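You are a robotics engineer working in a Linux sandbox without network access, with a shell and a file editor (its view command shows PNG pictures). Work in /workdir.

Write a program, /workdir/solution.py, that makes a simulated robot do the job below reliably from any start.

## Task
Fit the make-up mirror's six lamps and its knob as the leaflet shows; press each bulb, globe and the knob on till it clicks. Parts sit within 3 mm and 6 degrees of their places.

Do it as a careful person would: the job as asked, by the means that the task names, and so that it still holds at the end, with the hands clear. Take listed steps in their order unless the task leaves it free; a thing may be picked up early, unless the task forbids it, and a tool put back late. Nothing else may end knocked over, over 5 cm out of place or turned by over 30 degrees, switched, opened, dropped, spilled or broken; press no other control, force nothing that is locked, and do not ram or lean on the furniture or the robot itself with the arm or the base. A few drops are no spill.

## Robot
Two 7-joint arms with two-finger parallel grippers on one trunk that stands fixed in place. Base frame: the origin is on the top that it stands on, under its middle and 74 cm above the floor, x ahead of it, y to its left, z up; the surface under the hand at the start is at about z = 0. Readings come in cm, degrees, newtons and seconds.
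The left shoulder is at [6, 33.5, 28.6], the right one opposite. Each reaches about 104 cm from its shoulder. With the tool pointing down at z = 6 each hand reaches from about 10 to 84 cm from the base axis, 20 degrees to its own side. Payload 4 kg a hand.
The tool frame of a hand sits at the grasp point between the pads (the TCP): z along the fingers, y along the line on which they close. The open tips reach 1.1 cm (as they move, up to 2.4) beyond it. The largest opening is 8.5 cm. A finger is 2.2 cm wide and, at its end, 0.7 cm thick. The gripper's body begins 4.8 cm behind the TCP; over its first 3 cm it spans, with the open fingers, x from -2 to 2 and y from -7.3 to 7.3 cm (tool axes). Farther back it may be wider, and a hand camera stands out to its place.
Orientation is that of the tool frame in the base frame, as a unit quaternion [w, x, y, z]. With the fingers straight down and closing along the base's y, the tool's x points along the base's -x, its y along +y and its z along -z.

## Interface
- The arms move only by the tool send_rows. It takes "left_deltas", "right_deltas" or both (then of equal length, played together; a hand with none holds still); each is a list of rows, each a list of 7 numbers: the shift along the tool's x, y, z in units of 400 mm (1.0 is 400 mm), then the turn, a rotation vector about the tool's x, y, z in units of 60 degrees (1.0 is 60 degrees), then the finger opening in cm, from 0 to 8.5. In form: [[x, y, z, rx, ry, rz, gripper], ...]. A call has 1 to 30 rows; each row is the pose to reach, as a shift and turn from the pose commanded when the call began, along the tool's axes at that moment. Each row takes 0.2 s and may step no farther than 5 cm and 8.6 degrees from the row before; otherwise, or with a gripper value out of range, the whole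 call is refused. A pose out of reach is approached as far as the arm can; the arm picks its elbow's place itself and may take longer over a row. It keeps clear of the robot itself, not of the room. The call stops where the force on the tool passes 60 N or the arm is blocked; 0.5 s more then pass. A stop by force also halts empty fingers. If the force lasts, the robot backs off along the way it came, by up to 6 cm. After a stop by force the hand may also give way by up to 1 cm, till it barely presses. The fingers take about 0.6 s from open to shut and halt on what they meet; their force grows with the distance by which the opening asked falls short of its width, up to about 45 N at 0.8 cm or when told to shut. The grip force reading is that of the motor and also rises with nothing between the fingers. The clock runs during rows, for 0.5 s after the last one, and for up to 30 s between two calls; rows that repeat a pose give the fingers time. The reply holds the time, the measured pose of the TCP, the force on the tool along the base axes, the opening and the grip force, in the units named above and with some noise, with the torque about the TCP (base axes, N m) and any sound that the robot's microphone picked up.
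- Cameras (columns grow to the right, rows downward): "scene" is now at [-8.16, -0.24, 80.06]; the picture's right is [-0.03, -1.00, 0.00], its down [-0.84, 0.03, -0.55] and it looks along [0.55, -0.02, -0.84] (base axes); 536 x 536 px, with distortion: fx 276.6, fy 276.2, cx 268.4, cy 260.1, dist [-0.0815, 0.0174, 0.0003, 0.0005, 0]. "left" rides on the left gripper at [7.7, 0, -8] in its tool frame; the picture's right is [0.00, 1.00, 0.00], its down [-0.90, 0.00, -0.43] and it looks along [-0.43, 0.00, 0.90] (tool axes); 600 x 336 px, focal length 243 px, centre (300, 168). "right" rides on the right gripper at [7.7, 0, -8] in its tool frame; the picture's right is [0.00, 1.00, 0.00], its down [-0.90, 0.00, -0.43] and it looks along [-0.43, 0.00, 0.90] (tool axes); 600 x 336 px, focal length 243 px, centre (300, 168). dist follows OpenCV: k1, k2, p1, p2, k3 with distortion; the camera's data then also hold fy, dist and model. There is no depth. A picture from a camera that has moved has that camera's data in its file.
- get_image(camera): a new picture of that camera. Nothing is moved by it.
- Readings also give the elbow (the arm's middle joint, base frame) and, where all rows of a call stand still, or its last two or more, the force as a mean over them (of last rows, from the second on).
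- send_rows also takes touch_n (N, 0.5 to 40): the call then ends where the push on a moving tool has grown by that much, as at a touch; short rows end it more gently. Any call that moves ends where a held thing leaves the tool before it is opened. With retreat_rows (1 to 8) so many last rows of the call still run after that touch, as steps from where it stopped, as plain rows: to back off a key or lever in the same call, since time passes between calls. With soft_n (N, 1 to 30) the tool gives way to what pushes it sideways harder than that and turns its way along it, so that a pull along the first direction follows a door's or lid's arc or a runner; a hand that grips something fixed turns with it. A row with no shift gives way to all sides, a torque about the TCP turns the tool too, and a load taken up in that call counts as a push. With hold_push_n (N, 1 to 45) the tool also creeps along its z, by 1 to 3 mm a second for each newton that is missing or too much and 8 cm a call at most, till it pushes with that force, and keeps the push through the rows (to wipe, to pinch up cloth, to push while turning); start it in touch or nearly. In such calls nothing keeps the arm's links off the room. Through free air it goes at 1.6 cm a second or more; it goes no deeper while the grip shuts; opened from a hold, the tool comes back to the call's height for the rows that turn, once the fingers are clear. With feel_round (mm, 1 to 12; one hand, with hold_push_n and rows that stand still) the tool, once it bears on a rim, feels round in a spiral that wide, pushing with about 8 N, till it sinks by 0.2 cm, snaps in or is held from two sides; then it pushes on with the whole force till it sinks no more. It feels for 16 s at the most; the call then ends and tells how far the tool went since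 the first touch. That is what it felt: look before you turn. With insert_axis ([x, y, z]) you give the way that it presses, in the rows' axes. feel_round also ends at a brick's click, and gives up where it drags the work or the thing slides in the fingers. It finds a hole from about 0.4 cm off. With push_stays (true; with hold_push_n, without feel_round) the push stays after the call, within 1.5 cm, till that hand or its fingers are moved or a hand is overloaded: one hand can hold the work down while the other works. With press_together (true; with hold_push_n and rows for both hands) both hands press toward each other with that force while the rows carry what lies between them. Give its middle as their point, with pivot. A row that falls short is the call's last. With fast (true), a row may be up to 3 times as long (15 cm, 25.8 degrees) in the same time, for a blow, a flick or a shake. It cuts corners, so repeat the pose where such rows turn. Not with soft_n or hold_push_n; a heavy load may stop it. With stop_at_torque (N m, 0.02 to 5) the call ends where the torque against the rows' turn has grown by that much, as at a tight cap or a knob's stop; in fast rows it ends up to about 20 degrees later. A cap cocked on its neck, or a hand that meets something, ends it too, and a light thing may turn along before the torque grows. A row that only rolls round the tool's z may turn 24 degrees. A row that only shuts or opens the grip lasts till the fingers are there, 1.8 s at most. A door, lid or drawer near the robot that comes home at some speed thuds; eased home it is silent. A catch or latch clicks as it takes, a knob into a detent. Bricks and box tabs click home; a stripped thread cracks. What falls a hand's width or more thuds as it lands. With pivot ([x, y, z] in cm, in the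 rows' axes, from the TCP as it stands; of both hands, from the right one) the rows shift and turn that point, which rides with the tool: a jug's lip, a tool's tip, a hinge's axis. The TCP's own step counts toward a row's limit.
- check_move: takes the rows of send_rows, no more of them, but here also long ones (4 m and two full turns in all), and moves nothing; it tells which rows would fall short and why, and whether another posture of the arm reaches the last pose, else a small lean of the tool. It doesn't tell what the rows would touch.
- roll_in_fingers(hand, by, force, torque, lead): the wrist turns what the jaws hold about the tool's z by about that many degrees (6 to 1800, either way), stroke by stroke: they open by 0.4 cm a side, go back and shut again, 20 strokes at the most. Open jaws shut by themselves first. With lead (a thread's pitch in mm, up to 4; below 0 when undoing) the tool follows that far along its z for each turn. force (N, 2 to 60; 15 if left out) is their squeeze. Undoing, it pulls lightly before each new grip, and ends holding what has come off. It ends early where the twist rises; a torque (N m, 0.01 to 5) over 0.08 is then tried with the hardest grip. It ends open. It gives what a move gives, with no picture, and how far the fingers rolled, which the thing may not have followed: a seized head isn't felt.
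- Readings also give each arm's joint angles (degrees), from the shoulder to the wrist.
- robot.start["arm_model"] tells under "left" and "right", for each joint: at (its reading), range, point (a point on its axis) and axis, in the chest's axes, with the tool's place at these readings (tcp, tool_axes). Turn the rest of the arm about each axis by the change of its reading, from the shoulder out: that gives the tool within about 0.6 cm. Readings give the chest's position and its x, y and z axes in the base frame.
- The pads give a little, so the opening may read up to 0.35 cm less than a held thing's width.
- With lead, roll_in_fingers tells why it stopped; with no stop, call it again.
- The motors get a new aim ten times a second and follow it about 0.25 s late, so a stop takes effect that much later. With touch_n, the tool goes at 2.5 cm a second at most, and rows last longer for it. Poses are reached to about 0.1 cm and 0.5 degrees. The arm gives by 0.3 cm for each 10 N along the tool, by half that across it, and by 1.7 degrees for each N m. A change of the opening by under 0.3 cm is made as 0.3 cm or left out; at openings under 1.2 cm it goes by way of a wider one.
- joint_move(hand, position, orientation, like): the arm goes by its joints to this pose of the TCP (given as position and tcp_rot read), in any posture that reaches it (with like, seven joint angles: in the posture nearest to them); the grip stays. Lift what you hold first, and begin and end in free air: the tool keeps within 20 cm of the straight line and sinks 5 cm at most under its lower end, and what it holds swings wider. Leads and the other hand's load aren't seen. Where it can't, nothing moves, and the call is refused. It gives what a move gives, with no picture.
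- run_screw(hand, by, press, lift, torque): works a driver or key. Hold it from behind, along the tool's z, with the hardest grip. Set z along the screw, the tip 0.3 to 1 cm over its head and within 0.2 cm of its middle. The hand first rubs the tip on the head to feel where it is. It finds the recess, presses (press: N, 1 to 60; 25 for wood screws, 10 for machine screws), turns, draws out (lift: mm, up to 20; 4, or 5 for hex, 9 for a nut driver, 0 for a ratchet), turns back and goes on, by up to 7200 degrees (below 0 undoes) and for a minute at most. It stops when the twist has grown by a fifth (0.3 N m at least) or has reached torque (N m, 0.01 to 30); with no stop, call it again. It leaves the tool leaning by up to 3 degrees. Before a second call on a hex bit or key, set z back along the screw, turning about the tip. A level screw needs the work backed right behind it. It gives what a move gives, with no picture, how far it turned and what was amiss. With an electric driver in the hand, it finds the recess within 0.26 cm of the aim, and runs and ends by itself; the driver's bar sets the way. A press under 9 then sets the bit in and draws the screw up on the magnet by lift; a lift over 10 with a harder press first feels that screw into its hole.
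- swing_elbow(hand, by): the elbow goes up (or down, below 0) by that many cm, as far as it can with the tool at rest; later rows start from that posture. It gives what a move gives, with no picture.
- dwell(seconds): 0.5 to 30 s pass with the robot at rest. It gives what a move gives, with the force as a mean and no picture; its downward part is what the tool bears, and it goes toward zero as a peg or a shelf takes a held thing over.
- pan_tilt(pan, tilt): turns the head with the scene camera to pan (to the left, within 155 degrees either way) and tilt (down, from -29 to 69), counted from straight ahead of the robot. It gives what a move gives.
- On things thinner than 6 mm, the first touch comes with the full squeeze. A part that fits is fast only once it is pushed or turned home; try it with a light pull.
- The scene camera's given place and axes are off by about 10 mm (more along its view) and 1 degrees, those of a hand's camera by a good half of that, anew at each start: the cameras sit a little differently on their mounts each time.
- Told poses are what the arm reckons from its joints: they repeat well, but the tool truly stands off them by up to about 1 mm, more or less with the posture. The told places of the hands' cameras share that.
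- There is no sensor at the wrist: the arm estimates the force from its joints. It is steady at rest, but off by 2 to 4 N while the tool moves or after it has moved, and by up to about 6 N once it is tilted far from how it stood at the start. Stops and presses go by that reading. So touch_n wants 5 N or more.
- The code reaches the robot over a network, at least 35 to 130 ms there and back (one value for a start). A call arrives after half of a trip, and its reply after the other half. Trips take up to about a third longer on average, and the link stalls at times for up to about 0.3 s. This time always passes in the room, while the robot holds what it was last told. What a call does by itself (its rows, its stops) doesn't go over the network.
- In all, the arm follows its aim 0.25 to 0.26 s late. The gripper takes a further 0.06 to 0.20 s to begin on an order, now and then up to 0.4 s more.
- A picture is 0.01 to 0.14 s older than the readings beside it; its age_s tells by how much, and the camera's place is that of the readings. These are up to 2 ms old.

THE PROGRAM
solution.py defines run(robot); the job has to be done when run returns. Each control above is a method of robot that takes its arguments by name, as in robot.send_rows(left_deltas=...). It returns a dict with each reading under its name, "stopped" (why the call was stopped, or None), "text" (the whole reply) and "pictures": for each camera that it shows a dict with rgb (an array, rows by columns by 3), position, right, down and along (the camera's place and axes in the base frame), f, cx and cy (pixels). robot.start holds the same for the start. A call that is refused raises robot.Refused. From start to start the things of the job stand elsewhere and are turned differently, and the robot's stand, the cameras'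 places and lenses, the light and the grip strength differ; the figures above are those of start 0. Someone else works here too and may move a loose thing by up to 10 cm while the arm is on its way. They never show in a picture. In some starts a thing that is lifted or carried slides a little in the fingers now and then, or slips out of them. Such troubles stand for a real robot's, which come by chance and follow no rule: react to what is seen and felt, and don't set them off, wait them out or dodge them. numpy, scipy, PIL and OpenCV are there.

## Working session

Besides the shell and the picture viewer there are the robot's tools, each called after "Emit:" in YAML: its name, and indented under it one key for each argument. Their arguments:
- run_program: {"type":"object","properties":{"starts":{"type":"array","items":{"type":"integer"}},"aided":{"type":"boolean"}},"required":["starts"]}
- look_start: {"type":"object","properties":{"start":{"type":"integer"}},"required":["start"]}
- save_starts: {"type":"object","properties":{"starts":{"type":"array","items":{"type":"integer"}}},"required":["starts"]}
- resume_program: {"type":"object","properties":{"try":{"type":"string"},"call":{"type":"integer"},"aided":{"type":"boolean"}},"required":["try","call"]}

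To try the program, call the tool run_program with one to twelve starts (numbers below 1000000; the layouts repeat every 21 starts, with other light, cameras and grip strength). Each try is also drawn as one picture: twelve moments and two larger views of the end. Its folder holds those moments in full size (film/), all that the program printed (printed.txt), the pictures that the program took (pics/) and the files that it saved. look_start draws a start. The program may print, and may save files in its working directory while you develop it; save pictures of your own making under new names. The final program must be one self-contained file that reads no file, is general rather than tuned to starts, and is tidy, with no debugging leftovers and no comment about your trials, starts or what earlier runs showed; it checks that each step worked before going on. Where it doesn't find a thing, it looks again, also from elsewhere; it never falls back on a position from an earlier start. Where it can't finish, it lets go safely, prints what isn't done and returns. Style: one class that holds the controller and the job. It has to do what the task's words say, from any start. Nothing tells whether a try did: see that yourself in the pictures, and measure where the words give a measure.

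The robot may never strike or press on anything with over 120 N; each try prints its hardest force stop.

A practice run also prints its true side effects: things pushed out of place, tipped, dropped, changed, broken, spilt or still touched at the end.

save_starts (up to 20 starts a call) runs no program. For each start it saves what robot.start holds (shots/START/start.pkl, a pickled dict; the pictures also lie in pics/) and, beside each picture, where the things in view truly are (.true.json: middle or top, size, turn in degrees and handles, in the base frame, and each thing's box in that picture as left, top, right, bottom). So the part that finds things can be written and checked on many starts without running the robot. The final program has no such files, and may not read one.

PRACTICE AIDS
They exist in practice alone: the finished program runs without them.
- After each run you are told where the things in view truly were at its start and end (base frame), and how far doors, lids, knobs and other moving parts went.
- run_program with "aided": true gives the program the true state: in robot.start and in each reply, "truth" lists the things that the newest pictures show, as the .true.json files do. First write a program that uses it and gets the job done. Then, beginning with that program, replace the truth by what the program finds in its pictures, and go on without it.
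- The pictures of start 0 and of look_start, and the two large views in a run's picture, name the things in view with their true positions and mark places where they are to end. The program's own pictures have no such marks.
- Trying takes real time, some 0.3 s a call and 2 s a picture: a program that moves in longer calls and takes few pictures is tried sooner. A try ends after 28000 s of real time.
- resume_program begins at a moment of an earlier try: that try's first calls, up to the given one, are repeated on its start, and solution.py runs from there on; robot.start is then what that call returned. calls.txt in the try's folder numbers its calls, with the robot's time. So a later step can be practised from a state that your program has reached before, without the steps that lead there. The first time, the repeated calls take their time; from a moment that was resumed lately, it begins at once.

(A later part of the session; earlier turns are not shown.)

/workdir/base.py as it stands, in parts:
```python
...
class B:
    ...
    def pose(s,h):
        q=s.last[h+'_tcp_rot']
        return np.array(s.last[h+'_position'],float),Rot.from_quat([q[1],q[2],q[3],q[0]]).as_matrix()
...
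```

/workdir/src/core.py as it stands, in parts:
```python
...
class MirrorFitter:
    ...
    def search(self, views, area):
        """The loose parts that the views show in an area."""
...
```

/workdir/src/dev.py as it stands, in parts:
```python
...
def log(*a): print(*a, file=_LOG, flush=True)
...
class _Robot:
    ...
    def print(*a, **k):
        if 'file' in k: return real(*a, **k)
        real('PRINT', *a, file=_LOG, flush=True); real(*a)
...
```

```bash
cd /workdir && cat > st.py <<'EOF'
import sys,re,glob,numpy as np
for d in sorted(glob.glob('runs/%s_start*'%sys.argv[1]),key=lambda d:int(d.split('start')[1])):
    print('==',d)
    for n,l in enumerate(open(d+'/log.txt'),1):
        if 'HELD' in l and 'TRUE' in l:
            v=np.array(re.search(r'TRUE-est \[(.*?)\]',l).group(1).split(),float); t=float(re.search(r'tilt (\S+)',l).group(1))
            if np.abs(v).max()>.2 or t>2: print(n,l.strip()[:150])
        elif re.search('left the tool|thud|crack|feel_round|roll_in|REFUSED|out of reach|other arm|blocked|60 N',l): print(n,re.sub(r'err \[.*?\] \[.*?\]| j \[.*?\]','',l.strip())[:190])
EOF
python3 st.py 015 | awk '/^==/{c=0} {if(c++<12)print}'
```

```text
== runs/015_start0
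30 #24 41.0 swing_elbow r [ 43.98 -48.04  24.03]  F [2 2 1] w 8.52 {'hand': 'right', 'by': 25} right hand out of reach, approached as far as the arm can: row 1
149 #97 pic 31 right HELD collar tool x [ 0.26  0.97 -0.  ] TRUE-est [0.   0.11 0.39] tilt 0 yaw 120.0
164 #108 158.1 swing_elbow r [ 43.99 -48.    24.01]  F [2 0 1] w 3.16 {'hand': 'right', 'by': 25} right hand out of reach, approached as far as the arm can: row 1
454 #288 406.8 swing_elbow r [ 43.99 -47.98  23.96]  F [2 2 1] w 0.0 {'hand': 'right', 'by': 25} right hand out of reach, approached as far as the arm can: row 1
487 #307 432.6 swing_elbow r [ 43.94 -48.02  24.03]  F [2 0 1] w 0.0 {'hand': 'right', 'by': 25} right hand out of reach, approached as far as the arm can: row 1
561 #356 pic 78 right HELD bulb tool x [ 1.   -0.01  0.  ] TRUE-est [-5.55  0.02 -5.17] tilt 0 yaw 90.0
738 #471 687.7  r [ 47.09 -19.72   8.5 ] n3  F [2 0 2] w 4.84 {'hold_push_n': 10, 'feel_round': 4} the right tool went since the first touch: [-0.03, -0.03, -0.69] | stopped in row 3 (right hand
865 #550 813.8  l [37.85  7.53  8.52] n3  F [4 5 8] w 4.84 {'hold_push_n': 10, 'feel_round': 4} the left tool went since the first touch: [-0.16, -0.1, 0.0]
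903 #574 pic 112 left HELD globe tool x [-0.71 -0.7   0.  ] TRUE-est [-11.56  -2.37  -5.55] tilt 0 yaw -96.0
== runs/015_start1
2 #2 5.3 swing_elbow l [43.95 47.99 24.06]  F [ 0  1 -1] w 8.53 {'hand': 'left', 'by': 25} left hand out of reach, approached as far as the arm can: row 1
629 #395 pic 95 right HELD bulb tool x [ 1. -0. -0.] TRUE-est [-0.13  0.    0.48] tilt 4 yaw 90.0
665 #419 646.3  l [24.33 32.16  3.55] n2  F [-1  2  5] w 0.61  stops so far: 1, the hardest at 60 N | stopped in row 1 (left hand): the force on the tool passed its limit at 60 N (the readings a
666 #420 647.9  l [24.34 32.16  3.57] n2  F [-1  2  1] w 2.21  stops so far: 1, the hardest at 60 N
670 #421 652.0  l [43.84 47.95 23.89] n14  F [-1  0  0] w 2.21  stops so far: 1, the hardest at 60 N
672 #422 654.0  r [ 42.83 -32.95  24.02] n6  F [-2  0  1] w 0.0  stops so far: 1, the hardest at 60 N
674 #424 656.4  r [ 42.94 -43.9   24.01] n5  F [0 2 1] w 0.0  stops so far: 1, the hardest at 60 N
676 #426 658.1  r [ 42.85 -54.99  23.97] n5  F [-2 -1  1] w 0.0  stops so far: 1, the hardest at 60 N
681 #428 660.5  r [ 43.98 -48.08  23.91] n4  F [-1  2  0] w 0.0  stops so far: 1, the hardest at 60 N
682 #429 662.9  l [42.87 20.86 23.96] n9  F [0 0 0] w 2.21  stops so far: 1, the hardest at 60 N
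684 #431 664.6  l [42.87 32.   24.02] n5  F [-2  0  0] w 2.21  stops so far: 1, the hardest at 60 N
== runs/015_start3
3 #3 8.0 swing_elbow r [ 43.95 -48.01  23.96]  F [ 1  0 -1] w 8.53 {'hand': 'right', 'by': 25} right hand out of reach, approached as far as the arm can: row 1
395 #251 pic 59 left HELD bulb tool x [1. 0. 0.] TRUE-est [-5.51 -0.06 -5.12] tilt 0 yaw 90.0
557 #353 557.6  l [21.72 22.48  3.56] n2  F [0 2 5] w 0.6  stopped in row 2 (left hand): the held thing left the tool; the commanded pose is now the measured one
637 #401 629.5  l [21.27 22.4   3.62] n2  F [0 0 4] w 0.24  stopped in row 2 (left hand): the held thing left the tool; the commanded pose is now the measured one
677 #425 666.4  l [20.21 22.04  3.55] n2  F [0 0 2] w 0.68  stopped in row 2 (left hand): the held thing left the tool; the commanded pose is now the measured one
1090 #690 1059.9  l [46.99  7.67  8.57] n3  F [0 0 2] w 4.67 {'hold_push_n': 10, 'feel_round': 4} the left tool went since the first touch: [0.01, 0.01, -0.66] | stopped in row 3 (left hand): it 
1133 #717 1100.6  l [56.02  7.68  8.55] n3  F [ 0 -1  1] w 4.84 {'hold_push_n': 10, 'feel_round': 4} the left tool went since the first touch: [-0.06, -0.04, -0.7] | stopped in row 3 (left hand):
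1150 #731 1120.9 swing_elbow l [44.09 47.94 23.9 ]  F [-2  0  0] w 0.0 {'hand': 'left', 'by': 25} left hand out of reach, approached as far as the arm can: row 1
1262 #798 1232.9  r [ 47.09 -19.97   8.42] n3  F [0 3 6] w 4.84 {'hold_push_n': 10, 'feel_round': 4} the right tool went since the first touch: [0.03, -0.31, -0.06]
1305 #825 1285.4  l [57.84 -6.35  6.31] n3  F [ 1 -1  2] w 2.56 {'hold_push_n': 10, 'feel_round': 4} the left tool went since the first touch: [-0.11, 0.04, 0.0] | stopped in row 3 (left hand): i
== runs/015_start4
31 #25 47.9 swing_elbow r [ 43.98 -47.88  23.98]  F [1 1 1] w 8.51 {'hand': 'right', 'by': 25} right hand out of reach, approached as far as the arm can: row 1
187 #120 pic 35 left HELD collar tool x [-0. -1.  0.] TRUE-est [-0.01 -0.23 -0.02] tilt 0 yaw 75.0
306 #193 pic 47 right HELD bulb tool x [ 1. -0.  0.] TRUE-est [-2.47 10.22 -7.89] tilt 91 yaw -134.0
413 #263 393.2 swing_elbow r [ 44.05 -47.99  23.98]  F [0 1 0] w 0.0 {'hand': 'right', 'by': 25} right hand out of reach, approached as far as the arm can: row 1
508 #325 493.9 swing_elbow r [ 44.08 -47.95  24.03]  F [0 0 1] w 0.0 {'hand': 'right', 'by': 25} right hand out of reach, approached as far as the arm can: row 1
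816 #516 pic 101 left HELD globe tool x [-0.71 -0.71 -0.  ] TRUE-est [-20.44  -2.57  -5.47] tilt 0 yaw 45.0
822 #520 787.1  l [55.85 17.76  8.51] n3  F [3 1 1] w 4.83 {'hold_push_n': 10, 'feel_round': 4} the left tool went since the first touch: [-0.26, -0.04, -0.05] | stopped in row 3 (left hand): it
865 #547 825.5  l [46.96 17.67  8.51] n3  F [-2 -1  2] w 4.67 {'hold_push_n': 10, 'feel_round': 4} the left tool went since the first touch: [-0.06, -0.05, -0.71] | stopped in row 3 (left hand):
== runs/015_start5
2 #2 5.5 swing_elbow l [43.98 47.98 23.97]  F [1 0 0] w 8.52 {'hand': 'left', 'by': 25} left hand out of reach, approached as far as the arm can: row 1
542 #338 pic 83 right HELD bulb tool x [ 1.    0.01 -0.  ] TRUE-est [ -4.26  11.64 -10.14] tilt 91 yaw 114.0
578 #362 551.4  l [47.81 22.89  4.05] n2  F [ 1 -1  3] w 0.68  stopped in row 2 (left hand): the held thing left the tool; the commanded pose is now the measured one
674 >>> roll_in right 4.75
710 #448 689.1  l [35.71 48.23 12.86] n10  F [ 0  0 -1] w 0.48  stopped in row 10 (left hand): the held thing left the tool; the commanded pose is now the measured one
847 >>> roll_in right 4.75
1074 #681 1030.3  l [37.88 12.83  8.53] n3  F [0 0 2] w 4.68 {'hold_push_n': 10, 'feel_round': 4} the left tool went since the first touch: [-0.17, 0.08, 0.05] | stopped in row 3 (left hand): it 
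1110 #703 pic 154 left HELD globe tool x [-0.7  -0.71 -0.  ] TRUE-est [-11.37  -2.55  -5.47] tilt 0 yaw -117.0
1116 #707 1068.2  l [56.03 12.75  8.56] n3  F [-3  0  1] w 4.72 {'hold_push_n': 10, 'feel_round': 4} the left tool went since the first touch: [-0.07, -0.03, -0.78] | stopped in row 3 (left hand)
1160 #735 1112.2  l [58.53 -0.94  5.92] n3  F [ 0 -1  1] w 2.6 {'hold_push_n': 10, 'feel_round': 4} the left tool went since the first touch: [-0.06, -0.03, -0.9] | stopped in row 3 (left hand): 
== runs/015_start6
76 #54 pic 23 right HELD collar tool x [-0.5   0.87 -0.  ] TRUE-est [-0.08  0.16  0.54] tilt 0 yaw 105.0
366 #223 342.8 swing_elbow l [43.88 47.97 23.93]  F [-1  0  0] w 1.4 {'hand': 'left', 'by': 25} left hand out of reach, approached as far as the arm can: row 1
413 #256 394.6 swing_elbow l [44.04 47.99 23.94]  F [-1  1  0] w 1.8 {'hand': 'left', 'by': 25} left hand out of reach, approached as far as the arm can: row 1
419 #258 pic 74 right HELD bulb tool x [1.   0.01 0.01] TRUE-est [ 2.04 11.71 -6.6 ] tilt 0 yaw 180.0
425 >>> roll_in right 4.75
486 >>> roll_in right 4.75
513 #332 494.8  r [ 56.36 -19.92   9.17] n3  F [1 0 8] w 1.56 {'hold_push_n': 10, 'feel_round': 4} the right tool went since the first touch: [0.35, -0.13, -0.28]
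519 #336 pic 79 right HELD bulb tool x [1.   0.01 0.01] TRUE-est [-0.04  0.01  0.13] tilt 20 yaw -102.0
525 >>> roll_in right 4.75
552 #366 534.4  r [ 55.29 -19.9    8.54] n3  F [1 2 0] w 1.56 {'hold_push_n': 10, 'feel_round': 6} the right tool went since the first touch: [-0.7, -0.22, -0.7] | stopped in row 3 (right hand):
584 #387 565.9 swing_elbow l [44.06 47.94 24.02]  F [0 2 0] w 1.8 {'hand': 'left', 'by': 25} left hand out of reach, approached as far as the arm can: row 1
== runs/015_start7
2 #2 4.7 swing_elbow l [43.96 47.97 24.04]  F [ 0 -1  0] w 8.52 {'hand': 'left', 'by': 25} left hand out of reach, approached as far as the arm can: row 1
676 #431 pic 90 left HELD globe tool x [ 0.97  0.26 -0.  ] TRUE-est [ 1.86 26.18 -7.68] tilt 0 yaw 90.0
682 #435 671.4  l [38.04  8.12 11.41] n3  F [-6 -1  9] w 4.73 {'hold_push_n': 10, 'feel_round': 4} the left tool went since the first touch: [0.13, 0.43, -0.3]
688 #439 pic 91 left HELD globe tool x [ 0.97  0.26 -0.  ] TRUE-est [ 1.92 26.16 -7.74] tilt 0 yaw 90.0
694 #443 695.0  l [38.79  7.06 11.35] n3  F [-1 -1  8] w 4.73 {'hold_push_n': 10, 'feel_round': 6} the left tool went since the first touch: [0.77, -0.62, -0.05]
756 #481 753.5  r [ 46.63 -19.53   8.96] n3  F [-2  1  1] w 4.85 {'hold_push_n': 10, 'feel_round': 4} the right tool went since the first touch: [-0.32, 0.25, -0.55] | stopped in row 3 (right ha
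799 #508 806.1  r [ 37.84 -19.75   8.54] n3  F [-3 -1 10] w 4.68 {'hold_push_n': 10, 'feel_round': 4} the right tool went since the first touch: [-0.11, 0.01, -0.01]
925 #586 915.8  l [56.05  7.68  8.55] n3  F [-1  1  0] w 4.85 {'hold_push_n': 10, 'feel_round': 4} the left tool went since the first touch: [-0.04, 0.01, -0.72] | stopped in row 3 (left hand): 
962 #609 pic 121 left HELD globe tool x [-0.7  -0.71 -0.  ] TRUE-est [ 6.54 -2.58 -5.56] tilt 0 yaw -108.0
968 #613 966.6  l [47.06  7.61 12.34] n3  F [5 2 4] w 4.73 {'hold_push_n': 10, 'feel_round': 4} the left tool went since the first touch: [0.04, -0.11, -0.04]
974 #617 pic 122 left HELD globe tool x [-0.71 -0.71  0.01] TRUE-est [ 6.58 -2.48 -5.42] tilt 0 yaw -108.0
== runs/015_start8
2 #2 4.6 swing_elbow l [44.   48.04 23.97]  F [-1 -1 -1] w 8.52 {'hand': 'left', 'by': 25} left hand out of reach, approached as far as the arm can: row 1
112 #75 pic 27 left HELD collar tool x [-0.01 -0.95 -0.31] TRUE-est [ 0.05 -0.29 -0.  ] tilt 0 yaw 166.0
148 #96 pic 31 left HELD collar tool x [ 0.87 -0.5  -0.  ] TRUE-est [ 0.15 -0.21  0.03] tilt 0 yaw 0.0
428 #267 pic 59 right HELD bulb tool x [1. 0. 0.] TRUE-est [-7.04 11.81 -8.81] tilt 0 yaw 180.0
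565 >>> roll_in right 4.75
831 #529 pic 97 left HELD globe tool x [-0.87 -0.5  -0.  ] TRUE-est [-12.11  -1.89  -5.51] tilt 0 yaw 47.0
837 #533 781.8  l [56.02  7.79  8.59] n3  F [-2  1  1] w 4.67 {'hold_push_n': 10, 'feel_round': 4} the left tool went since the first touch: [-0.09, 0.06, -0.76] | stopped in row 3 (left hand): 
== runs/015_start9
76 #54 pic 23 right HELD collar tool x [-0.5   0.87  0.  ] TRUE-est [-0.04  0.    0.35] tilt 0 yaw 104.0
304 #191 pic 47 right HELD bulb tool x [1. 0. 0.] TRUE-est [ 2.82 12.29 -8.05] tilt 91 yaw 62.0
652 #414 pic 81 right HELD globe tool x [ 0.71 -0.71 -0.  ] TRUE-est [0.01 0.02 1.12] tilt 0 yaw 120.0
737 #467 pic 89 left HELD globe tool x [-0.7  -0.71  0.  ] TRUE-est [ -2.45 -29.86  -5.53] tilt 0 yaw 121.0
825 #521 780.6  l [37.96  7.68  8.43] n3  F [-1 -1  5] w 4.67 {'hold_push_n': 10, 'feel_round': 4} the left tool went since the first touch: [-0.08, -0.04, 0.0]
868 #548 823.0  l [58.63 -5.95  5.97] n3  F [1 2 2] w 2.57 {'hold_push_n': 10, 'feel_round': 4} the left tool went since the first touch: [-0.06, 0.05, -0.86] | stopped in row 3 (left hand): it 
== runs/015_start10
54 #43 70.1 swing_elbow l [43.99 48.   24.01]  F [-1 -2 -1] w 8.52 {'hand': 'left', 'by': 25} left hand out of reach, approached as far as the arm can: row 1
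113 #76 pic 27 right HELD collar tool x [-0.7   0.71 -0.01] TRUE-est [-0.01  0.08  0.26] tilt 0 yaw 120.0
413 #257 361.6  l [48.96 18.27  4.14] n2  F [-1  0 -1] w 1.08  stopped in row 1 (left hand): the held thing left the tool; the commanded pose is now the measured one
493 #305 429.9  l [49.1  18.07  4.16] n2  F [-2  0  2] w 0.6  stopped in row 2 (left hand): the held thing left the tool; the commanded pose is now the measured one
534 #330 464.4  l [48.28 18.46 12.67] n3  F [-1 -2  2] w 0.6  stopped in row 3 (left hand): the held thing left the tool; the commanded pose is now the measured one
929 #576 859.0 swing_elbow r [ 44.   -48.08  23.97]  F [0 1 0] w 1.88 {'hand': 'right', 'by': 25} right hand out of reach, approached as far as the arm can: row 1
952 #591 887.7 swing_elbow r [ 43.87 -47.96  23.96]  F [ 0  2 -1] w 1.88 {'hand': 'right', 'by': 25} right hand out of reach, approached as far as the arm can: row 1
964 #599 896.8 swing_elbow r [ 43.99 -48.09  23.93]  F [ 0 -1  0] w 1.88 {'hand': 'right', 'by': 25} right hand out of reach, approached as far as the arm can: row 1
987 #614 925.0 swing_elbow r [ 44.01 -48.01  23.89]  F [0 0 0] w 1.88 {'hand': 'right', 'by': 25} right hand out of reach, approached as far as the arm can: row 1
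1010 #626 pic 185 left HELD globe tool x [-0.97 -0.25 -0.01] TRUE-est [0.08 0.09 0.34] tilt 0 yaw 30.0
1061 #659 994.5  r [ 55.85 -19.67   8.54] n3  F [0 0 0] w 4.84 {'hold_push_n': 10, 'feel_round': 4} the right tool went since the first touch: [-0.17, 0.08, 0.05] | stopped in row 3 (right hand):
== runs/015_start11
303 #190 pic 47 right HELD bulb tool x [ 1.   -0.01  0.  ] TRUE-est [0.22 0.07 0.02] tilt 1 yaw 102.0
309 >>> roll_in right 4.75
336 #220 336.2  r [47.07 17.69  9.16] n3  F [-7 -4  7] w 1.55 {'hold_push_n': 10, 'feel_round': 4} the right tool went since the first touch: [0.08, -0.05, -0.27]
342 #224 pic 48 right HELD bulb tool x [ 1.   -0.01 -0.  ] TRUE-est [0.15 0.02 0.11] tilt 7 yaw 99.0
348 >>> roll_in right 4.75
352 #231 354.6  r [46.86 17.76  8.62] n3  F [-1  0  1] w 1.55 {'hold_push_n': 10, 'feel_round': 6} the right tool went since the first touch: [-0.2, 0.05, -0.5] | stopped in row 3 (right hand): 
398 >>> roll_in right 4.75
458 #301 449.5 swing_elbow r [ 43.78 -48.06  23.97]  F [-1  1  0] w 0.0 {'hand': 'right', 'by': 25} right hand out of reach, approached as far as the arm can: row 1
536 #351 pic 64 right HELD bulb tool x [ 1.   -0.01  0.  ] TRUE-est [-5.34 -0.09 -5.26] tilt 0 yaw -89.0
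556 #366 558.7 swing_elbow r [ 44.01 -47.89  24.05]  F [-1  0  0] w 0.0 {'hand': 'right', 'by': 25} right hand out of reach, approached as far as the arm can: row 1
712 #465 724.5  r [46.95 -9.86  8.54] n3  F [ 6 11  5] w 4.83 {'hold_push_n': 10, 'feel_round': 4} the right tool went since the first touch: [-0.05, -0.24, -0.02]
== runs/015_start12
54 #43 76.3 swing_elbow l [44.03 47.94 23.98]  F [ 2  1 -2] w 8.51 {'hand': 'left', 'by': 25} left hand out of reach, approached as far as the arm can: row 1
77 #55 pic 23 right HELD collar tool x [-0.5   0.87 -0.  ] TRUE-est [-0.05  0.22 -0.07] tilt 0 yaw 105.0
113 #76 pic 27 right HELD collar tool x [-0.5   0.87  0.  ] TRUE-est [-0.03  0.27 -0.03] tilt 0 yaw 120.0
299 #190 309.3 swing_elbow l [44.06 47.91 23.97]  F [ 1  1 -1] w 1.68 {'hand': 'left', 'by': 25} left hand out of reach, approached as far as the arm can: row 1
305 #192 pic 47 right HELD bulb tool x [ 1.   -0.    0.01] TRUE-est [-7.05 11.61 -6.73] tilt 0 yaw 180.0
559 #354 pic 73 right HELD bulb tool x [ 1. -0.  0.] TRUE-est [-0.1   0.13 -0.21] tilt 0 yaw 90.0
732 #461 732.6  l [46.89  7.62  8.49] n3  F [ 9 12  4] w 4.69 {'hold_push_n': 10, 'feel_round': 4} the left tool went since the first touch: [-0.13, -0.08, 0.0]
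812 #511 pic 97 left HELD globe tool x [-0.86 -0.5  -0.01] TRUE-est [-12.05  -1.68  -5.42] tilt 0 yaw -45.0
```

```bash
cd /workdir && cat > cx.py <<'EOF'
import sys,re,glob
# usage: cx.py run from to   |  cx.py run f k (k-th failure: from the last top-level step on)
d=glob.glob('runs/%s'%sys.argv[1])[0]; L=open(d+'/log.txt').read().split('\n')
def show(a,b):
    for n in range(a,b):
        l=L[n]
        if l.startswith('>> sight') or (l.startswith('!!') and L[n-1].startswith('!!')): continue
        l=re.sub(r' j \[.*?\]|stops so far.*?N|; the commanded pose.*|np.float64','',l); l=re.sub(r'\s+',' ',l).replace('[ ','[').replace("{'touch_n': ","{t").replace('stopped in row','stop')
        print(n+1,l[:200])
if sys.argv[2]=='f':
    F=[n for n,l in enumerate(L) if l.startswith('PRINT trying')]
    for k in sys.argv[3:]:
        b=F[int(k)]; a=max(n for n in range(b) if L[n].startswith('> pick')); show(a,b); print()
else: show(int(sys.argv[2])-1,int(sys.argv[3]))
EOF
python3 cx.py 015_start0 f 0; python3 cx.py 015_start1 f 0 4 6; python3 cx.py 015_start3 f 1 2
```

```text
455 > pick left lying bulb(63.2,22.1,0.8)0.84 grasp([64.17 22.88 3.32] open 2.2 tilt 27)
456  #289 409.6 l [64.14 22.83 12.53] n11 err [-0.03 -0.05 -0.04] [-0. 0.4 -0.1] F [-1 1 -2] w 2.2 
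458  #290 pic 60 left
459  = moved [0.04 0.08] turned 2.6 TRUE-est [-16.2 -14.46 5.5 ] tilt 0 yaw 90.0
460  #291 410.5 l [64.05 22.98 12.51] n1 err [-0.03 -0.01 -0.06] [-0.2 0.3 -0. ] F [-1 0 -2] w 2.2 
461  #292 414.4 l [64.06 22.94 4.4 ] n17 err [-0.02 -0.05 -0.04] [-0.2 0.3 -0. ] F [-1 1 -2] w 2.2 {t7} 
463  #293 pic 61 left
464  = moved [-0.1 0.1] turned 1.4 TRUE-est [-16.06 -14.55 5.5 ] tilt 0 yaw 90.0
465  #294 415.3 l [63.91 23.12 4.45] n1 err [-0.01 0.01 0.01] [-0.2 -0.1 0.1] F [0 1 -2] w 2.2 
466  #295 416.6 l [63.91 23.1 3.32] n4 err [-0.01 -0.01 0. ] [-0.2 -0.1 0.1] F [-1 0 -2] w 2.2 {t7} 
468  #296 pic 62 left
469  = moved [-0.02 -0.04] turned 3.2 TRUE-est [-16.14 -14.53 5.5 ] tilt 0 yaw 90.0
470  #297 417.9 l [64.07 23.07 3.66] n2 err [0.15 -0.04 0.34] [-0.3 -0.4 -0. ] F [-1 -1 4] w 0.64 
471  #298 419.4 l [64.07 23.07 3.64] n2 err [0.15 -0.04 0.32] [-0.2 -0.3 0. ] F [-2 -1 -1] w 2.2 
472 !! pick RuntimeError('the fingers did not close properly on the bulb')

448 > pick left lying bulb(34.3,22.5,1.3)0.86 grasp([33.24 24.52 3.53] open 1.8 tilt 0)
449  #282 425.9 l [37.74 31.65 15.63] n20 err [-0.03 -0.1 0.01] [-0.2 -0. 0. ] F [-2 0 0] w 1.81 
450  #283 428.5 l [33.22 24.41 11.93] n10 err [-0.02 -0.11 0.03] [-0.5 -0.1 0. ] F [-1 0 0] w 1.81 
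452  #284 pic 60 left
453  = moved [0.13 -0.01] turned 2.1 TRUE-est [-0.04 0.08 0. ] tilt 91 yaw -149.0
454  #285 429.4 l [33.38 24.38 11.95] n1 err [0. -0.13 0.05] [-0.2 -0. 0.2] F [-1 2 0] w 1.81 
455  #286 432.8 l [33.32 24.54 5.18] n14 err [-0.06 0.03 0.01] [-0.2 -0. 0.3] F [0 1 1] w 1.81 {t7} 
457  #287 pic 61 left
458  = moved [0.24 0.09] turned 4.3 TRUE-est [-0.14 0.04 0. ] tilt 91 yaw -149.0
459  #288 433.7 l [33.7 24.58 5.21] n1 err [0.06 -0.03 0.04] [-0.1 -0.1 -0.1] F [0 1 -1] w 1.81 
460  #289 435.0 l [33.68 24.56 4.72] n5 err [0.04 -0.05 1.19] [-0.1 -0.1 -0.1] F [0 1 0] w 1.81 {t7} stop 3 (left hand): TOUCH
461 !! pick RuntimeError('the fingers did not get down beside the bulb')

650 > pick left lying bulb(23.6,32.6,0.8)0.76 grasp([24.49 32.12 3.15] open 2.2 tilt 24)
651  #411 638.0 l [24.55 32.14 12.36] n12 err [0.06 0.02 -0.05] [-0.1 -0. 0.1] F [-2 0 -1] w 2.21 
653  #412 pic 96 left
654  = moved [0.02 0.02] turned 1.3 TRUE-est [23.45 -24.89 5.5 ] tilt 0 yaw 92.0
655  #413 638.9 l [24.47 32.15 12.34] n1 err [0.02 0.02 -0.07] [-0.1 -0. 0. ] F [-1 1 1] w 2.21 
656  #414 642.7 l [24.5 32.12 4.43] n16 err [0.05 -0.01 -0.06] [-0.1 -0. 0. ] F [-2 0 0] w 2.21 {t7} 
658  #415 pic 97 left
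659  = moved [0.04 0.01] turned 1.3 TRUE-est [23.45 -24.91 5.5 ] tilt 0 yaw 92.0
660  #416 643.6 l [24.5 32.14 4.42] n1 err [0.06 0.01 -0.07] [-0. 0. 0.1] F [-2 0 0] w 2.21 
661  #417 645.0 l [24.46 32.14 3.16] n4 err [0.02 0.01 0.01] [-0.1 0. 0.2] F [-1 0 0] w 2.21 {t7} 
663  #418 pic 98 left
664  = moved [-0.02 -0.01] turned 0.5 TRUE-est [23.46 -24.9 5.5 ] tilt 0 yaw 92.0
665  #419 646.3 l [24.33 32.16 3.55] n2 err [-0.11 0.03 0.4 ] [0.2 0.5 0.1] F [-1 2 5] w 0.61 | stop 1 (left hand): the force on the tool passed its limit at 60 N (the readings are from after the stop)
666  #420 647.9 l [24.34 32.16 3.57] n2 err [0.01 0. 0.02] [-0.1 -0.1 0. ] F [-1 2 1] w 2.21 
667 !! pick RuntimeError('the fingers did not close properly on the bulb')

730 > pick left lying bulb(22.8,32.5,0.8)0.73 grasp([23.67 32.09 3.15] open 2.2 tilt 24)
731  #459 704.0 l [23.7 32.02 12.42] n11 err [0.03 -0.07 0.01] [0.1 -0.5 -0.2] F [-1 1 -1] w 2.21 
733  #460 pic 114 left
734  = moved [0.14 -0.02] turned 3.8 TRUE-est [24.24 -24.85 5.5 ] tilt 0 yaw 92.0
735  #461 704.9 l [23.71 32.01 12.34] n1 err [0.07 -0.03 -0.07] [0.1 -0.2 0.1] F [-1 0 -1] w 2.21 
736  #462 708.7 l [23.64 32.02 4.43] n16 err [-0. -0.02 -0.06] [-0.1 -0.2 0.3] F [0 1 0] w 2.21 {t7} 
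738  #463 pic 115 left
739  = moved [0.09 0.06] turned 1.6 TRUE-est [24.2 -24.93 5.5 ] tilt 0 yaw 92.0
740  #464 710.4 l [23.63 32.12 4.51] n1 err [-0.04 0.02 0.02] [-0.1 -0.1 0.1] F [-1 0 0] w 2.21 
741  #465 711.8 l [23.69 32.06 3.11] n4 err [0.02 -0.04 -0.04] [-0.1 -0.1 0.1] F [-1 1 0] w 2.21 {t7} 
743  #466 pic 116 left
744  = moved [0.07 -0.06] turned 1.4 TRUE-est [24.17 -24.88 5.5 ] tilt 0 yaw 92.0
745  #467 714.0 l [23.89 32.07 3.63] n2 err [0.22 -0.03 0.48] [0.5 -0.3 0. ] F [-2 1 0] w 0.63 | stop 2 (left hand): the held thing left the tool
746  #468 715.2 l [23.88 32.08 3.63] n2 err [-0.01 0.01 0. ] [-0.1 0.1 0. ] F [-2 1 0] w 2.16 
747 !! pick RuntimeError('the fingers did not close properly on the bulb')

542 > pick left lying bulb(20.8,21.6,0.8)0.75 grasp([21.61 22.46 3.15] open 2.2 tilt 24)
543  #345 547.7 l [21.53 22.41 12.39] n15 err [-0.08 -0.05 -0.02] [-0.2 -0.2 0.1] F [1 0 -2] w 2.2 
545  #346 pic 72 left
546  = moved [0.02 0.05] turned 1.4 TRUE-est [-0.02 0.04 0. ] tilt 91 yaw 11.0
547  #347 548.8 l [21.6 22.38 12.35] n1 err [-0. -0.09 -0.06] [-0.2 -0. -0.2] F [1 1 -2] w 2.2 
548  #348 552.6 l [21.56 22.46 4.45] n16 err [-0.04 -0.01 -0.04] [-0.1 0.1 -0.1] F [1 1 2] w 2.2 {t7} 
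550  #349 pic 73 left
551  = moved [0.11 0.1 ] turned 1.8 TRUE-est [-0.06 -0.04 0. ] tilt 91 yaw 11.0
552  #350 553.6 l [21.7 22.54 4.48] n1 err [0.03 0.01 -0.01] [-0.2 0. -0.2] F [0 1 1] w 2.2 
553  #351 555.1 l [21.65 22.54 3.16] n4 err [-0.02 0.01 0.01] [-0.2 0. -0. ] F [0 1 1] w 2.2 {t7} 
555  #352 pic 74 left
556  = moved [-0.13 -0.04] turned 2.4 TRUE-est [-0.01 -0.03 0. ] tilt 91 yaw 11.0
557  #353 557.6 l [21.72 22.48 3.56] n2 err [0.05 -0.05 0.41] [0.1 0.1 -0.1] F [0 2 5] w 0.6 stop 2 (left hand): the held thing left the tool
558  #354 559.2 l [21.72 22.49 3.58] n2 err [-0. 0.01 0.02] [0. -0.2 0. ] F [1 2 0] w 2.16 
559 !! pick RuntimeError('the fingers did not close properly on the bulb')

582 > pick left lying bulb(20.7,21.6,0.8)0.73 grasp([21.5 22.38 3.15] open 2.2 tilt 24)
583  #369 582.7 l [21.45 22.39 12.35] n14 err [-0.05 0.01 -0.06] [0.4 -0.2 0.1] F [1 0 -1] w 2.16 
585  #370 pic 81 left
586  = moved [0.03 0.01] turned 1.3 TRUE-est [0.01 0.03 0. ] tilt 91 yaw 4.0
587  #371 584.5 l [21.55 22.37 12.33] n1 err [0.05 0.01 -0.08] [0.2 -0.1 -0.1] F [0 0 -2] w 2.16 
588  #372 588.4 l [21.47 22.39 4.42] n16 err [-0.03 0.03 -0.07] [-0.2 0.1 -0.1] F [0 1 1] w 2.16 {t7} 
590  #373 pic 82 left
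591  = moved [0.09 0.14] turned 2.0 TRUE-est [-0.02 -0.1 0. ] tilt 91 yaw 4.0
592  #374 589.4 l [21.53 22.47 4.44] n1 err [-0.02 0.01 -0.05] [-0.3 0. -0.1] F [0 0 0] w 2.16 
593  #375 590.9 l [21.5 22.47 3.16] n4 err [-0.05 0.01 0.01] [-0.2 0.1 -0.1] F [1 0 1] w 2.16 {t7} 
595  #376 pic 83 left
596  = moved [-0.02 -0.04] turned 0.0 TRUE-est [0. -0.05 0. ] tilt 91 yaw 4.0
597  #377 592.3 l [21.64 22.51 3.54] n2 err [0.09 0.05 0.39] [0.1 0.2 0. ] F [2 1 18] w 0.72 
598  #378 594.0 l [21.78 22.52 3.62] n2 err [0.23 0.06 0.47] [0.1 0.1 0. ] F [0 2 2] w 2.16 
599 !! pick RuntimeError('the fingers did not close properly on the bulb')
```

```bash
cd /workdir && f(){ grep -E '^> pick|^> set_down|^> hand_over|^> fit|PRINT|= moved' runs/$1/log.txt | sed -n "/lying/,\$p" | cut -c1-120 | awk '/= moved/{m=$0; next} {if(m!="" && $0!~/^> pick/) print "    " m; m=""; print}' | head -$2; }; for s in 5 6 10; do echo == $s; f 015_start$s 44 | grep -v globe; done
```

```text
== 5
> pick left lying bulb(52.1,26.5,1.3)0.88 grasp([52.32 27.67  3.82] open 2.2 tilt 27)
       = moved [-0.04 -0.04] turned 2.8 TRUE-est [-3.77 -2.13  0.  ] tilt 91 yaw 114.0
PRINT trying again: the fingers did not close properly on the bulb
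> pick left lying bulb(52.1,26.3,1.3)0.85 grasp([51.29 28.53  3.82] open 2.2 tilt 27)
       = moved [-0.03 -0.01] turned 0.3 TRUE-est [-3.92 -1.91  0.  ] tilt 91 yaw 114.0
PRINT trying again: the fingers did not close properly on the bulb
> pick left lying bulb(52.1,26.2,1.3)0.83 grasp([52.1  26.19  2.98] open 4.6 tilt 0)
       = moved [-0.02  0.03] turned 0.3 TRUE-est [-3.92 -1.92  0.  ] tilt 91 yaw 114.0
> set_down left 
> pick left lying bulb(54.9,30.2,1.3)0.84 grasp([56.1  32.15  3.26] open 1.8 tilt 0)
       = moved [0.   0.03] turned 0.4 TRUE-est [-6.66 -5.86  0.  ] tilt 91 yaw 114.0
> hand_over left
> fit right bulb 4
> pick left lying bulb(48.2,24.4,1.3)0.89 grasp([47.81 23.01  3.82] open 2.2 tilt 27)
       = moved [-0.03 -0.02] turned 0.1 TRUE-est [ 0.02 -0.06  0.  ] tilt 91 yaw 114.0
PRINT trying again: the fingers did not close properly on the bulb
> pick left lying bulb(48.0,24.8,1.3)0.90 grasp([47.82 24.11  3.45] open 2.2 tilt 12)
       = moved [ 0.04 -0.05] turned 0.2 TRUE-est [-0.01 -0.03  0.  ] tilt 91 yaw 117.0
> set_down left 
> pick left lying bulb(52.8,31.0,1.3)0.83 grasp([51.58 29.06  3.26] open 1.8 tilt 0)
       = moved [0.01 0.02] turned 0.1 TRUE-est [ 0.11 -0.06  0.  ] tilt 91 yaw 143.0
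> hand_over left
> fit right bulb 2
> pick left lying bulb(22.2,32.4,0.8)0.79 grasp([23.13 32.11  3.32] open 2.2 tilt 27)
       = moved [0.   0.03] turned 0.1 TRUE-est [ 0.05 -0.04  0.  ] tilt 91 yaw 155.0
> set_down left 
PRINT trying again: the bulb slipped out of the left hand
> pick left lying bulb(16.7,59.3,0.8)0.78 grasp([16.79 60.01  2.79] open 2.2 tilt 12)
       = moved [0.02 0.02] turned 1.3 TRUE-est [0.01 0.1  0.  ] tilt 91 yaw -7.0
> set_down left 
> pick left lying bulb(34.5,49.0,0.8)0.77 grasp([33.27 47.05  3.03] open 1.8 tilt 0)
       = moved [0.04 0.05] turned 0.3 TRUE-est [0.06 0.06 0.  ] tilt 91 yaw -30.0
PRINT trying again: the fingers did not close properly on the bulb
> pick left lying bulb(34.4,49.0,0.8)0.74 grasp([33.12 47.14  3.03] open 1.8 tilt 0)
       = moved [0.02 0.02] turned 0.3 TRUE-est [0.06 0.05 0.  ] tilt 91 yaw -31.0
> hand_over left
> fit right bulb 0
       = moved [0.04 0.  ] turned 0.0 TRUE-est [ 0.02 -0.02 -0.02] tilt 0 yaw 89.0
       = moved [0.06 0.05] turned 0.0 TRUE-est [ 0.02 -0.05 -0.02] tilt 0 yaw 89.0
== 6
> pick left lying bulb(63.8,20.1,0.8)0.87 grasp([64.15 17.85  2.76] open 1.4 tilt 0)
       = moved [-0.02 -0.01] turned 2.1 TRUE-est [ 0.1  -0.01  0.  ] tilt 91 yaw 12.0
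PRINT trying again: the bulb is not where it was
> pick left lying bulb(63.8,20.1,0.8)0.88 grasp([64.14 17.84  2.76] open 1.4 tilt 0)
       = moved [-0.22 -0.05] turned 1.8 TRUE-est [0.2  0.03 0.  ] tilt 91 yaw 12.0
PRINT trying again: the bulb is not where it was
> pick left lying bulb(63.7,20.1,0.8)0.87 grasp([64.   17.83  2.76] open 1.4 tilt 0)
       = moved [0.05 0.03] turned 3.3 TRUE-est [ 0.07 -0.02  0.  ] tilt 91 yaw 22.0
PRINT trying again: the bulb is not where it was
> pick left lying bulb(59.3,31.9,1.3)0.77 grasp([61.62 32.11  3.53] open 1.8 tilt 0)
       = moved [0.01 0.06] turned 1.4 TRUE-est [  4.   -11.69  -0.5 ] tilt 91 yaw -179.0
> hand_over left
> fit right bulb 0
> pick right bulb(51.6,-31.3,2.5)1.00 grasp([ 51.58 -31.34   4.87] open 3.0 tilt 0)
       = moved [-0.   -0.04] turned 0.0 TRUE-est [0.02 0.07 0.05] tilt 0 yaw 180.0
> fit right bulb 5
PRINT trying again: the bulb is not in its seat
> pick right bulb(44.0,-31.4,2.5)1.00 grasp([ 44.04 -31.37   4.87] open 3.0 tilt 0)
       = moved [ 0.01 -0.  ] turned 0.0 TRUE-est [-0.    0.07  0.05] tilt 0 yaw -180.0
> fit right bulb 3
> pick right bulb(36.5,-31.4,2.5)0.98 grasp([ 36.51 -31.39   4.87] open 3.0 tilt 0)
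       = moved [0.   0.01] turned 0.0 TRUE-est [0.02 0.02 0.05] tilt 0 yaw -180.0
> fit right bulb 1
> pick left bulb(36.6,19.3,2.5)0.97 grasp([36.64 19.29  4.87] open 3.0 tilt 0)
       = moved [-0.03 -0.  ] turned 0.0 TRUE-est [0.04 0.06 0.05] tilt 0 yaw 180.0
> fit left bulb 2
> pick left lying bulb(63.3,20.1,0.8)0.79 grasp([64.3  20.85  3.32] open 2.2 tilt 27)
       = moved [-0.1   0.03] turned 2.2 TRUE-est [-0.05  0.08  0.  ] tilt 91 yaw -179.0
PRINT trying again: the fingers did not close properly on the bulb
> pick left lying bulb(63.2,19.9,0.8)0.80 grasp([64.15 21.11  3.35] open 2.2 tilt 33)
       = moved [-0.06 -0.03] turned 1.8 TRUE-est [ 0.12 -0.04  0.  ] tilt 91 yaw -178.0
PRINT trying again: the fingers did not close properly on the bulb
> pick left lying bulb(62.7,19.6,0.8)0.85 grasp([63.69 20.32  3.32] open 2.2 tilt 27)
       = moved [-0.05  0.01] turned 0.8 TRUE-est [ 0.06 -0.    0.  ] tilt 91 yaw -177.0
PRINT trying again: the fingers did not close properly on the bulb
> pick left lying bulb(62.5,19.5,0.8)0.83 grasp([63.49 20.2   3.32] open 2.2 tilt 27)
       = moved [-0.09  0.01] turned 2.7 TRUE-est [0.04 0.05 0.  ] tilt 91 yaw 179.0
PRINT trying again: the fingers did not close properly on the bulb
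> pick left lying bulb(61.7,19.3,1.3)0.87 grasp([61.68 17.02  3.53] open 1.8 tilt 0)
       = moved [ 0.02 -0.03] turned 0.4 TRUE-est [ 0.09  0.58 -0.5 ] tilt 91 yaw -179.0
PRINT trying again: the fingers did not close properly on the bulb
> pick left lying bulb(61.8,19.5,1.3)0.88 grasp([61.9  17.25  3.53] open 1.8 tilt 0)
       = moved [ 0.   -0.07] turned 0.3 TRUE-est [ 0.01  0.65 -0.5 ] tilt 91 yaw -175.0
PRINT trying again: the fingers did not close properly on the bulb
== 10
> pick left lying bulb(49.2,17.2,1.3)0.81 grasp([48.87 18.14  3.65] open 2.2 tilt 24)
       = moved [0.04 0.07] turned 0.2 TRUE-est [-18.82   6.35  -0.5 ] tilt 91 yaw 146.0
PRINT trying again: the fingers did not close properly on the bulb
> pick left lying bulb(49.4,16.9,1.3)0.79 grasp([49.52 17.9   3.82] open 2.2 tilt 27)
       = moved [-0.03  0.  ] turned 0.2 TRUE-est [-18.91   6.63  -0.5 ] tilt 91 yaw 146.0
PRINT trying again: the fingers did not close properly on the bulb
> pick left lying bulb(49.1,16.9,1.3)0.77 grasp([48.94 17.87  3.65] open 2.2 tilt 24)
       = moved [0.03 0.05] turned 0.3 TRUE-est [-18.7    6.68  -0.5 ] tilt 91 yaw 146.0
PRINT trying again: the fingers did not close properly on the bulb
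> pick left lying bulb(49.3,17.4,1.3)0.83 grasp([48.31 18.42  3.65] open 2.2 tilt 24)
       = moved [-0.07 -0.06] turned 1.0 TRUE-est [-18.72   6.21  -0.5 ] tilt 91 yaw 146.0
PRINT trying again: the bulb slipped out of the left hand
> pick left lying bulb(33.9,34.3,1.3)0.87 grasp([34.5  33.01  3.82] open 2.2 tilt 27)
       = moved [ 0.03 -0.02] turned 0.1 TRUE-est [-0.02  0.08  0.  ] tilt 91 yaw 159.0
PRINT trying again: the fingers did not close properly on the bulb
> pick right lying bulb(52.1,13.8,0.8)0.84 grasp([51.21 11.69  5.79] open 1.8 tilt 0)
       = moved [0.36 0.57] turned 6.2 TRUE-est [-21.89   9.06   0.  ] tilt 91 yaw 146.0
PRINT trying again: something is in the way of the bulb
> pick left lying bulb(30.5,23.4,0.8)0.89 grasp([31.49 23.25  3.35] open 2.2 tilt 33)
       = moved [ 0.03 -0.06] turned 3.8 TRUE-est [0.01 0.06 0.  ] tilt 91 yaw 146.0
PRINT trying again: the fingers did not get down beside the bulb
> pick right lying bulb(52.1,13.8,0.8)0.85 grasp([51.18 11.68  5.79] open 1.8 tilt 0)
       = moved [0.35 0.54] turned 5.8 TRUE-est [-21.88   9.11   0.  ] tilt 91 yaw 146.0
PRINT trying again: something is in the way of the bulb
> pick right lying bulb(52.2,13.8,0.8)0.84 grasp([51.26 11.7   5.79] open 1.8 tilt 0)
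       = moved [0.25 0.51] turned 5.3 TRUE-est [-21.84   9.11   0.  ] tilt 91 yaw 146.0
PRINT trying again: something is in the way of the bulb
> pick right lying bulb(52.1,13.8,0.8)0.84 grasp([51.18 11.68  5.79] open 1.8 tilt 0)
       = moved [0.36 0.52] turned 6.0 TRUE-est [-21.87   9.12   0.  ] tilt 91 yaw 146.0
PRINT trying again: something is in the way of the bulb
> pick right lying bulb(52.1,13.8,0.8)0.84 grasp([51.19 11.7   5.79] open 1.8 tilt 0)
       = moved [0.29 0.55] turned 6.2 TRUE-est [-21.82   9.08   0.  ] tilt 91 yaw 146.0
PRINT trying again: something is in the way of the bulb
> pick left lying bulb(33.8,34.4,1.3)0.81 grasp([34.98 35.36  3.85] open 2.2 tilt 33)
       = moved [-0.02  0.01] turned 0.5 TRUE-est [ 0.09 -0.03  0.  ] tilt 91 yaw -7.0
PRINT trying again: the fingers did not close properly on the bulb
> pick right lying bulb(52.1,13.8,0.8)0.84 grasp([51.17 11.66  5.79] open 1.8 tilt 0)
       = moved [0.36 0.6 ] turned 6.0 TRUE-est [-21.89   9.07   0.  ] tilt 91 yaw 146.0
PRINT trying again: something is in the way of the bulb
> pick right lying bulb(52.1,13.8,0.8)0.85 grasp([51.2  11.67  5.79] open 1.8 tilt 0)
       = moved [0.32 0.57] turned 5.4 TRUE-est [-21.86   9.09   0.  ] tilt 91 yaw 146.0
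PRINT trying again: something is in the way of the bulb
> pick right lying bulb(52.1,13.8,0.8)0.84 grasp([51.2  11.68  5.79] open 1.8 tilt 0)
       = moved [0.33 0.57] turned 5.3 TRUE-est [-21.88   9.08   0.  ] tilt 91 yaw 146.0
```

```bash
cd /workdir && python3 cx.py 015_start6 464 520 | cut -c1-150 | awk 'NR<26 || NR>44'; echo; python3 cx.py 015_start11 300 312| cut -c1-150;  python3 cx.py 015_start5 f 4 | tail -8
```

```text
464  #294 439.7 r [51.48 -31.25 7.57] n9 err [-0.05 0.05 -0.05] [-0.1 0.1 0.2] F [0 -1 -1] w 3.0 {t7} 
466  #295 pic 76 right
467  = moved [-0.05 -0.03] turned 0.0 TRUE-est [0.02 0.03 0.05] tilt 0 yaw 180.0
468  #296 440.7 r [51.51 -31.22 7.6 ] n1 err [0.03 0.11 -0.02] [-0.2 -0. 0.2] F [0 -1 -1] w 3.0 
469  #297 442.9 r [51.48 -31.29 4.81] n8 err [-0. 0.04 -0.06] [-0.1 0.1 0.2] F [1 0 3] w 3.0 {t7} 
471  #298 pic 77 right
472  = moved [-0. -0.04] turned 0.0 TRUE-est [0.02 0.07 0.05] tilt 0 yaw 180.0
473  #299 444.5 r [51.49 -31.28 4.84] n2 err [0.01 0.05 -0.03] [-0.2 -0. 0.2] F [1 0 3] w 1.56 
474  #300 445.9 r [51.5 -31.36 13.72] n3 err [0.02 -0.03 -0.02] [-0.1 0.1 0.2] F [2 -1 1] w 1.56 
475 > fit right bulb 5
476 >> insert right bulb 5
477 >>> line_up right bulb 5
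478  #301 450.1 r [52.61 -19.78 13.71] n14 err [0.02 -0.05 -0.03] [0.1 0.2 -0.2] F [0 0 -1] w 1.56 
479 >>>> seat_offset right bulb 5
480  #302 pic 78 right HELD bulb tool x [1. 0. 0.] TRUE-est [0.05 0.08 -0.02] tilt 0 yaw -111.0
481  = seat_offset [-0.09 -0.04 0. ]
482  = line_up [56. -19.74 8.54]
483  #303 451.1 r [56.04 -19.85 13.75] n1 err [0.04 -0.11 0.01] [-0. 0.3 -0.2] F [1 2 1] w 1.56 
484  #304 453.5 r [55.97 -19.78 9.9 ] n8 err [-0.03 -0.04 -0.04] [-0. 0.2 -0.2] F [0 0 0] w 1.56 {t7} 
485  #305 455.6 r [56. -19.75 9.47] n12 err [-0. -0.01 1.18] [0.1 0.2 -0.2] F [-2 -1 1] w 1.56 {t6} stop 7 (right hand): TOUCH
486 >>> roll_in right 4.75
487  #306 456.5 r [56.04 -19.74 9.47] n1 err [0.04 0. 0.6 ] [0.2 -0.2 -0.2] F [-4 -1 11] w 1.56 
488  #307 457.3 r [56.04 -19.72 9.46] n1 err [0.04 0.02 0.59] [0.3 -0.5 0. ] F [-1 -2 11] w 1.56 
489  #308 458.2 r [56.08 -19.67 9.46] n1 err [0.08 0.07 0.59] [-0. -0.3 -0. ] F [0 0 12] w 1.56 
490  #309 459.0 r [56.08 -19.67 9.45] n1 err [0.08 0.07 0.58] [0.3 -0.4 0.2] F [0 0 11] w 1.56 
510  #329 475.9 r [56.34 -19.73 9.44] n1 err [0.34 0.01 0.57] [0.2 -0.7 -0. ] F [3 -1 9] w 1.56 
511  #330 476.7 r [56.37 -19.73 9.44] n1 err [0.37 0.01 0.57] [0.2 -1. -0.1] F [4 -3 10] w 1.56 
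512  #331 477.6 r [56. -19.78 9.45] n1 err [-0. -0.04 -0.02] [0.3 -0.2 -0.1] F [1 -1 1] w 1.56 
513  #332 494.8 r [56.36 -19.92 9.17] n3 err [0.36 -0.18 -0.3 ] [0.3 -0.3 0.7] F [1 0 8] w 1.56 {'hold_push_n': 10, 'feel_round': 4} the right tool we
514  #333 495.8 r [56.16 -20.04 13.24] n2 err [-0.2 -0.12 -0.51] [-0.2 0.2 -0. ] F [-1 1 -1] w 1.56 
515  #334 496.6 r [56.37 -19.91 13.83] n1 err [0.01 0.01 0.08] [-0.2 0.2 -0. ] F [1 0 0] w 1.56 
516 >>> line_up right bulb 5
517  #335 497.9 r [52.58 -19.72 13.76] n3 err [-0.01 0.01 0.02] [0.1 -0.3 0.2] F [0 1 0] w 1.56 
518 >>>> seat_offset right bulb 5
519  #336 pic 79 right HELD bulb tool x [1. 0.01 0.01] TRUE-est [-0.04 0.01 0.13] tilt 20 yaw -102.0
520  = seat_offset [-0.08 -0.05 0. ]

300 >>> line_up right bulb 2
301  #189 293.2 r [43.38 17.73 11.7 ] n8 err [-0.13 -0.02 0.13] [-0.1 -0.1 -0. ] F [-1 1 0] w 1.55 
302 >>>> seat_offset right bulb 2
303  #190 pic 47 right HELD bulb tool x [1. -0.01 0. ] TRUE-est [0.22 0.07 0.02] tilt 1 yaw 102.0
304  = seat_offset [-0.02 -0.02 0. ]
305  = line_up [46.98 17.71 8.57]
306  #191 294.1 r [46.85 17.77 11.57] n1 err [-0.13 0.06 0. ] [0. 0.1 -0. ] F [-1 1 -1] w 1.55 
307  #192 295.5 r [46.92 17.72 10.01] n4 err [-0.06 0.01 0.04] [-0. -0.1 -0. ] F [-1 0 0] w 1.55 {t7} 
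308  #193 297.9 r [46.96 17.81 9.43] n12 err [-0.02 0.1 1.11] [-0. -0.1 -0. ] F [0 0 1] w 1.55 {t6} stop 9 (right hand): TOUCH
309 >>> roll_in right 4.75
310  #194 298.7 r [46.95 17.8 9.43] n1 err [-0.03 0.09 0.6 ] [0.1 -0.2 -0. ] F [-2 -1 8] w 1.55 
311  #195 299.5 r [47.04 17.79 9.43] n1 err [0.06 0.08 0.6 ] [0.3 0.1 0.1] F [-1 0 8] w 1.55 
312  #196 300.3 r [47.04 17.82 9.43] n1 err [0.06 0.11 0.6 ] [0.3 -0.6 -0. ] F [-1 1 6] w 1.55 
778  #491 755.3 l [33.37 47.1 4.69] n1 err [0.03 -0.01 0.02] [-0.1 -0.1 0.2] F [0 0 1] w 1.89 
779  #492 756.9 l [33.32 47.16 2.93] n5 err [-0.02 0.05 -0.1 ] [-0.1 -0.1 0.2] F [0 1 1] w 1.89 {t7} 
781  #493 pic 120 left
782  = moved [0.04 0.05] turned 0.3 TRUE-est [0.06 0.06 0. ] tilt 91 yaw -30.0
783  #494 758.3 l [33.33 47.17 3.07] n2 err [-0.01 0.06 0.04] [0.3 0. -0. ] F [0 1 2] w 1.36 
784  #495 759.5 l [33.36 47.19 3.02] n2 err [0.02 0.08 -0.01] [0.3 0. -0. ] F [0 0 1] w 1.89 
785 !! pick RuntimeError('the fingers did not close properly on the bulb')
```

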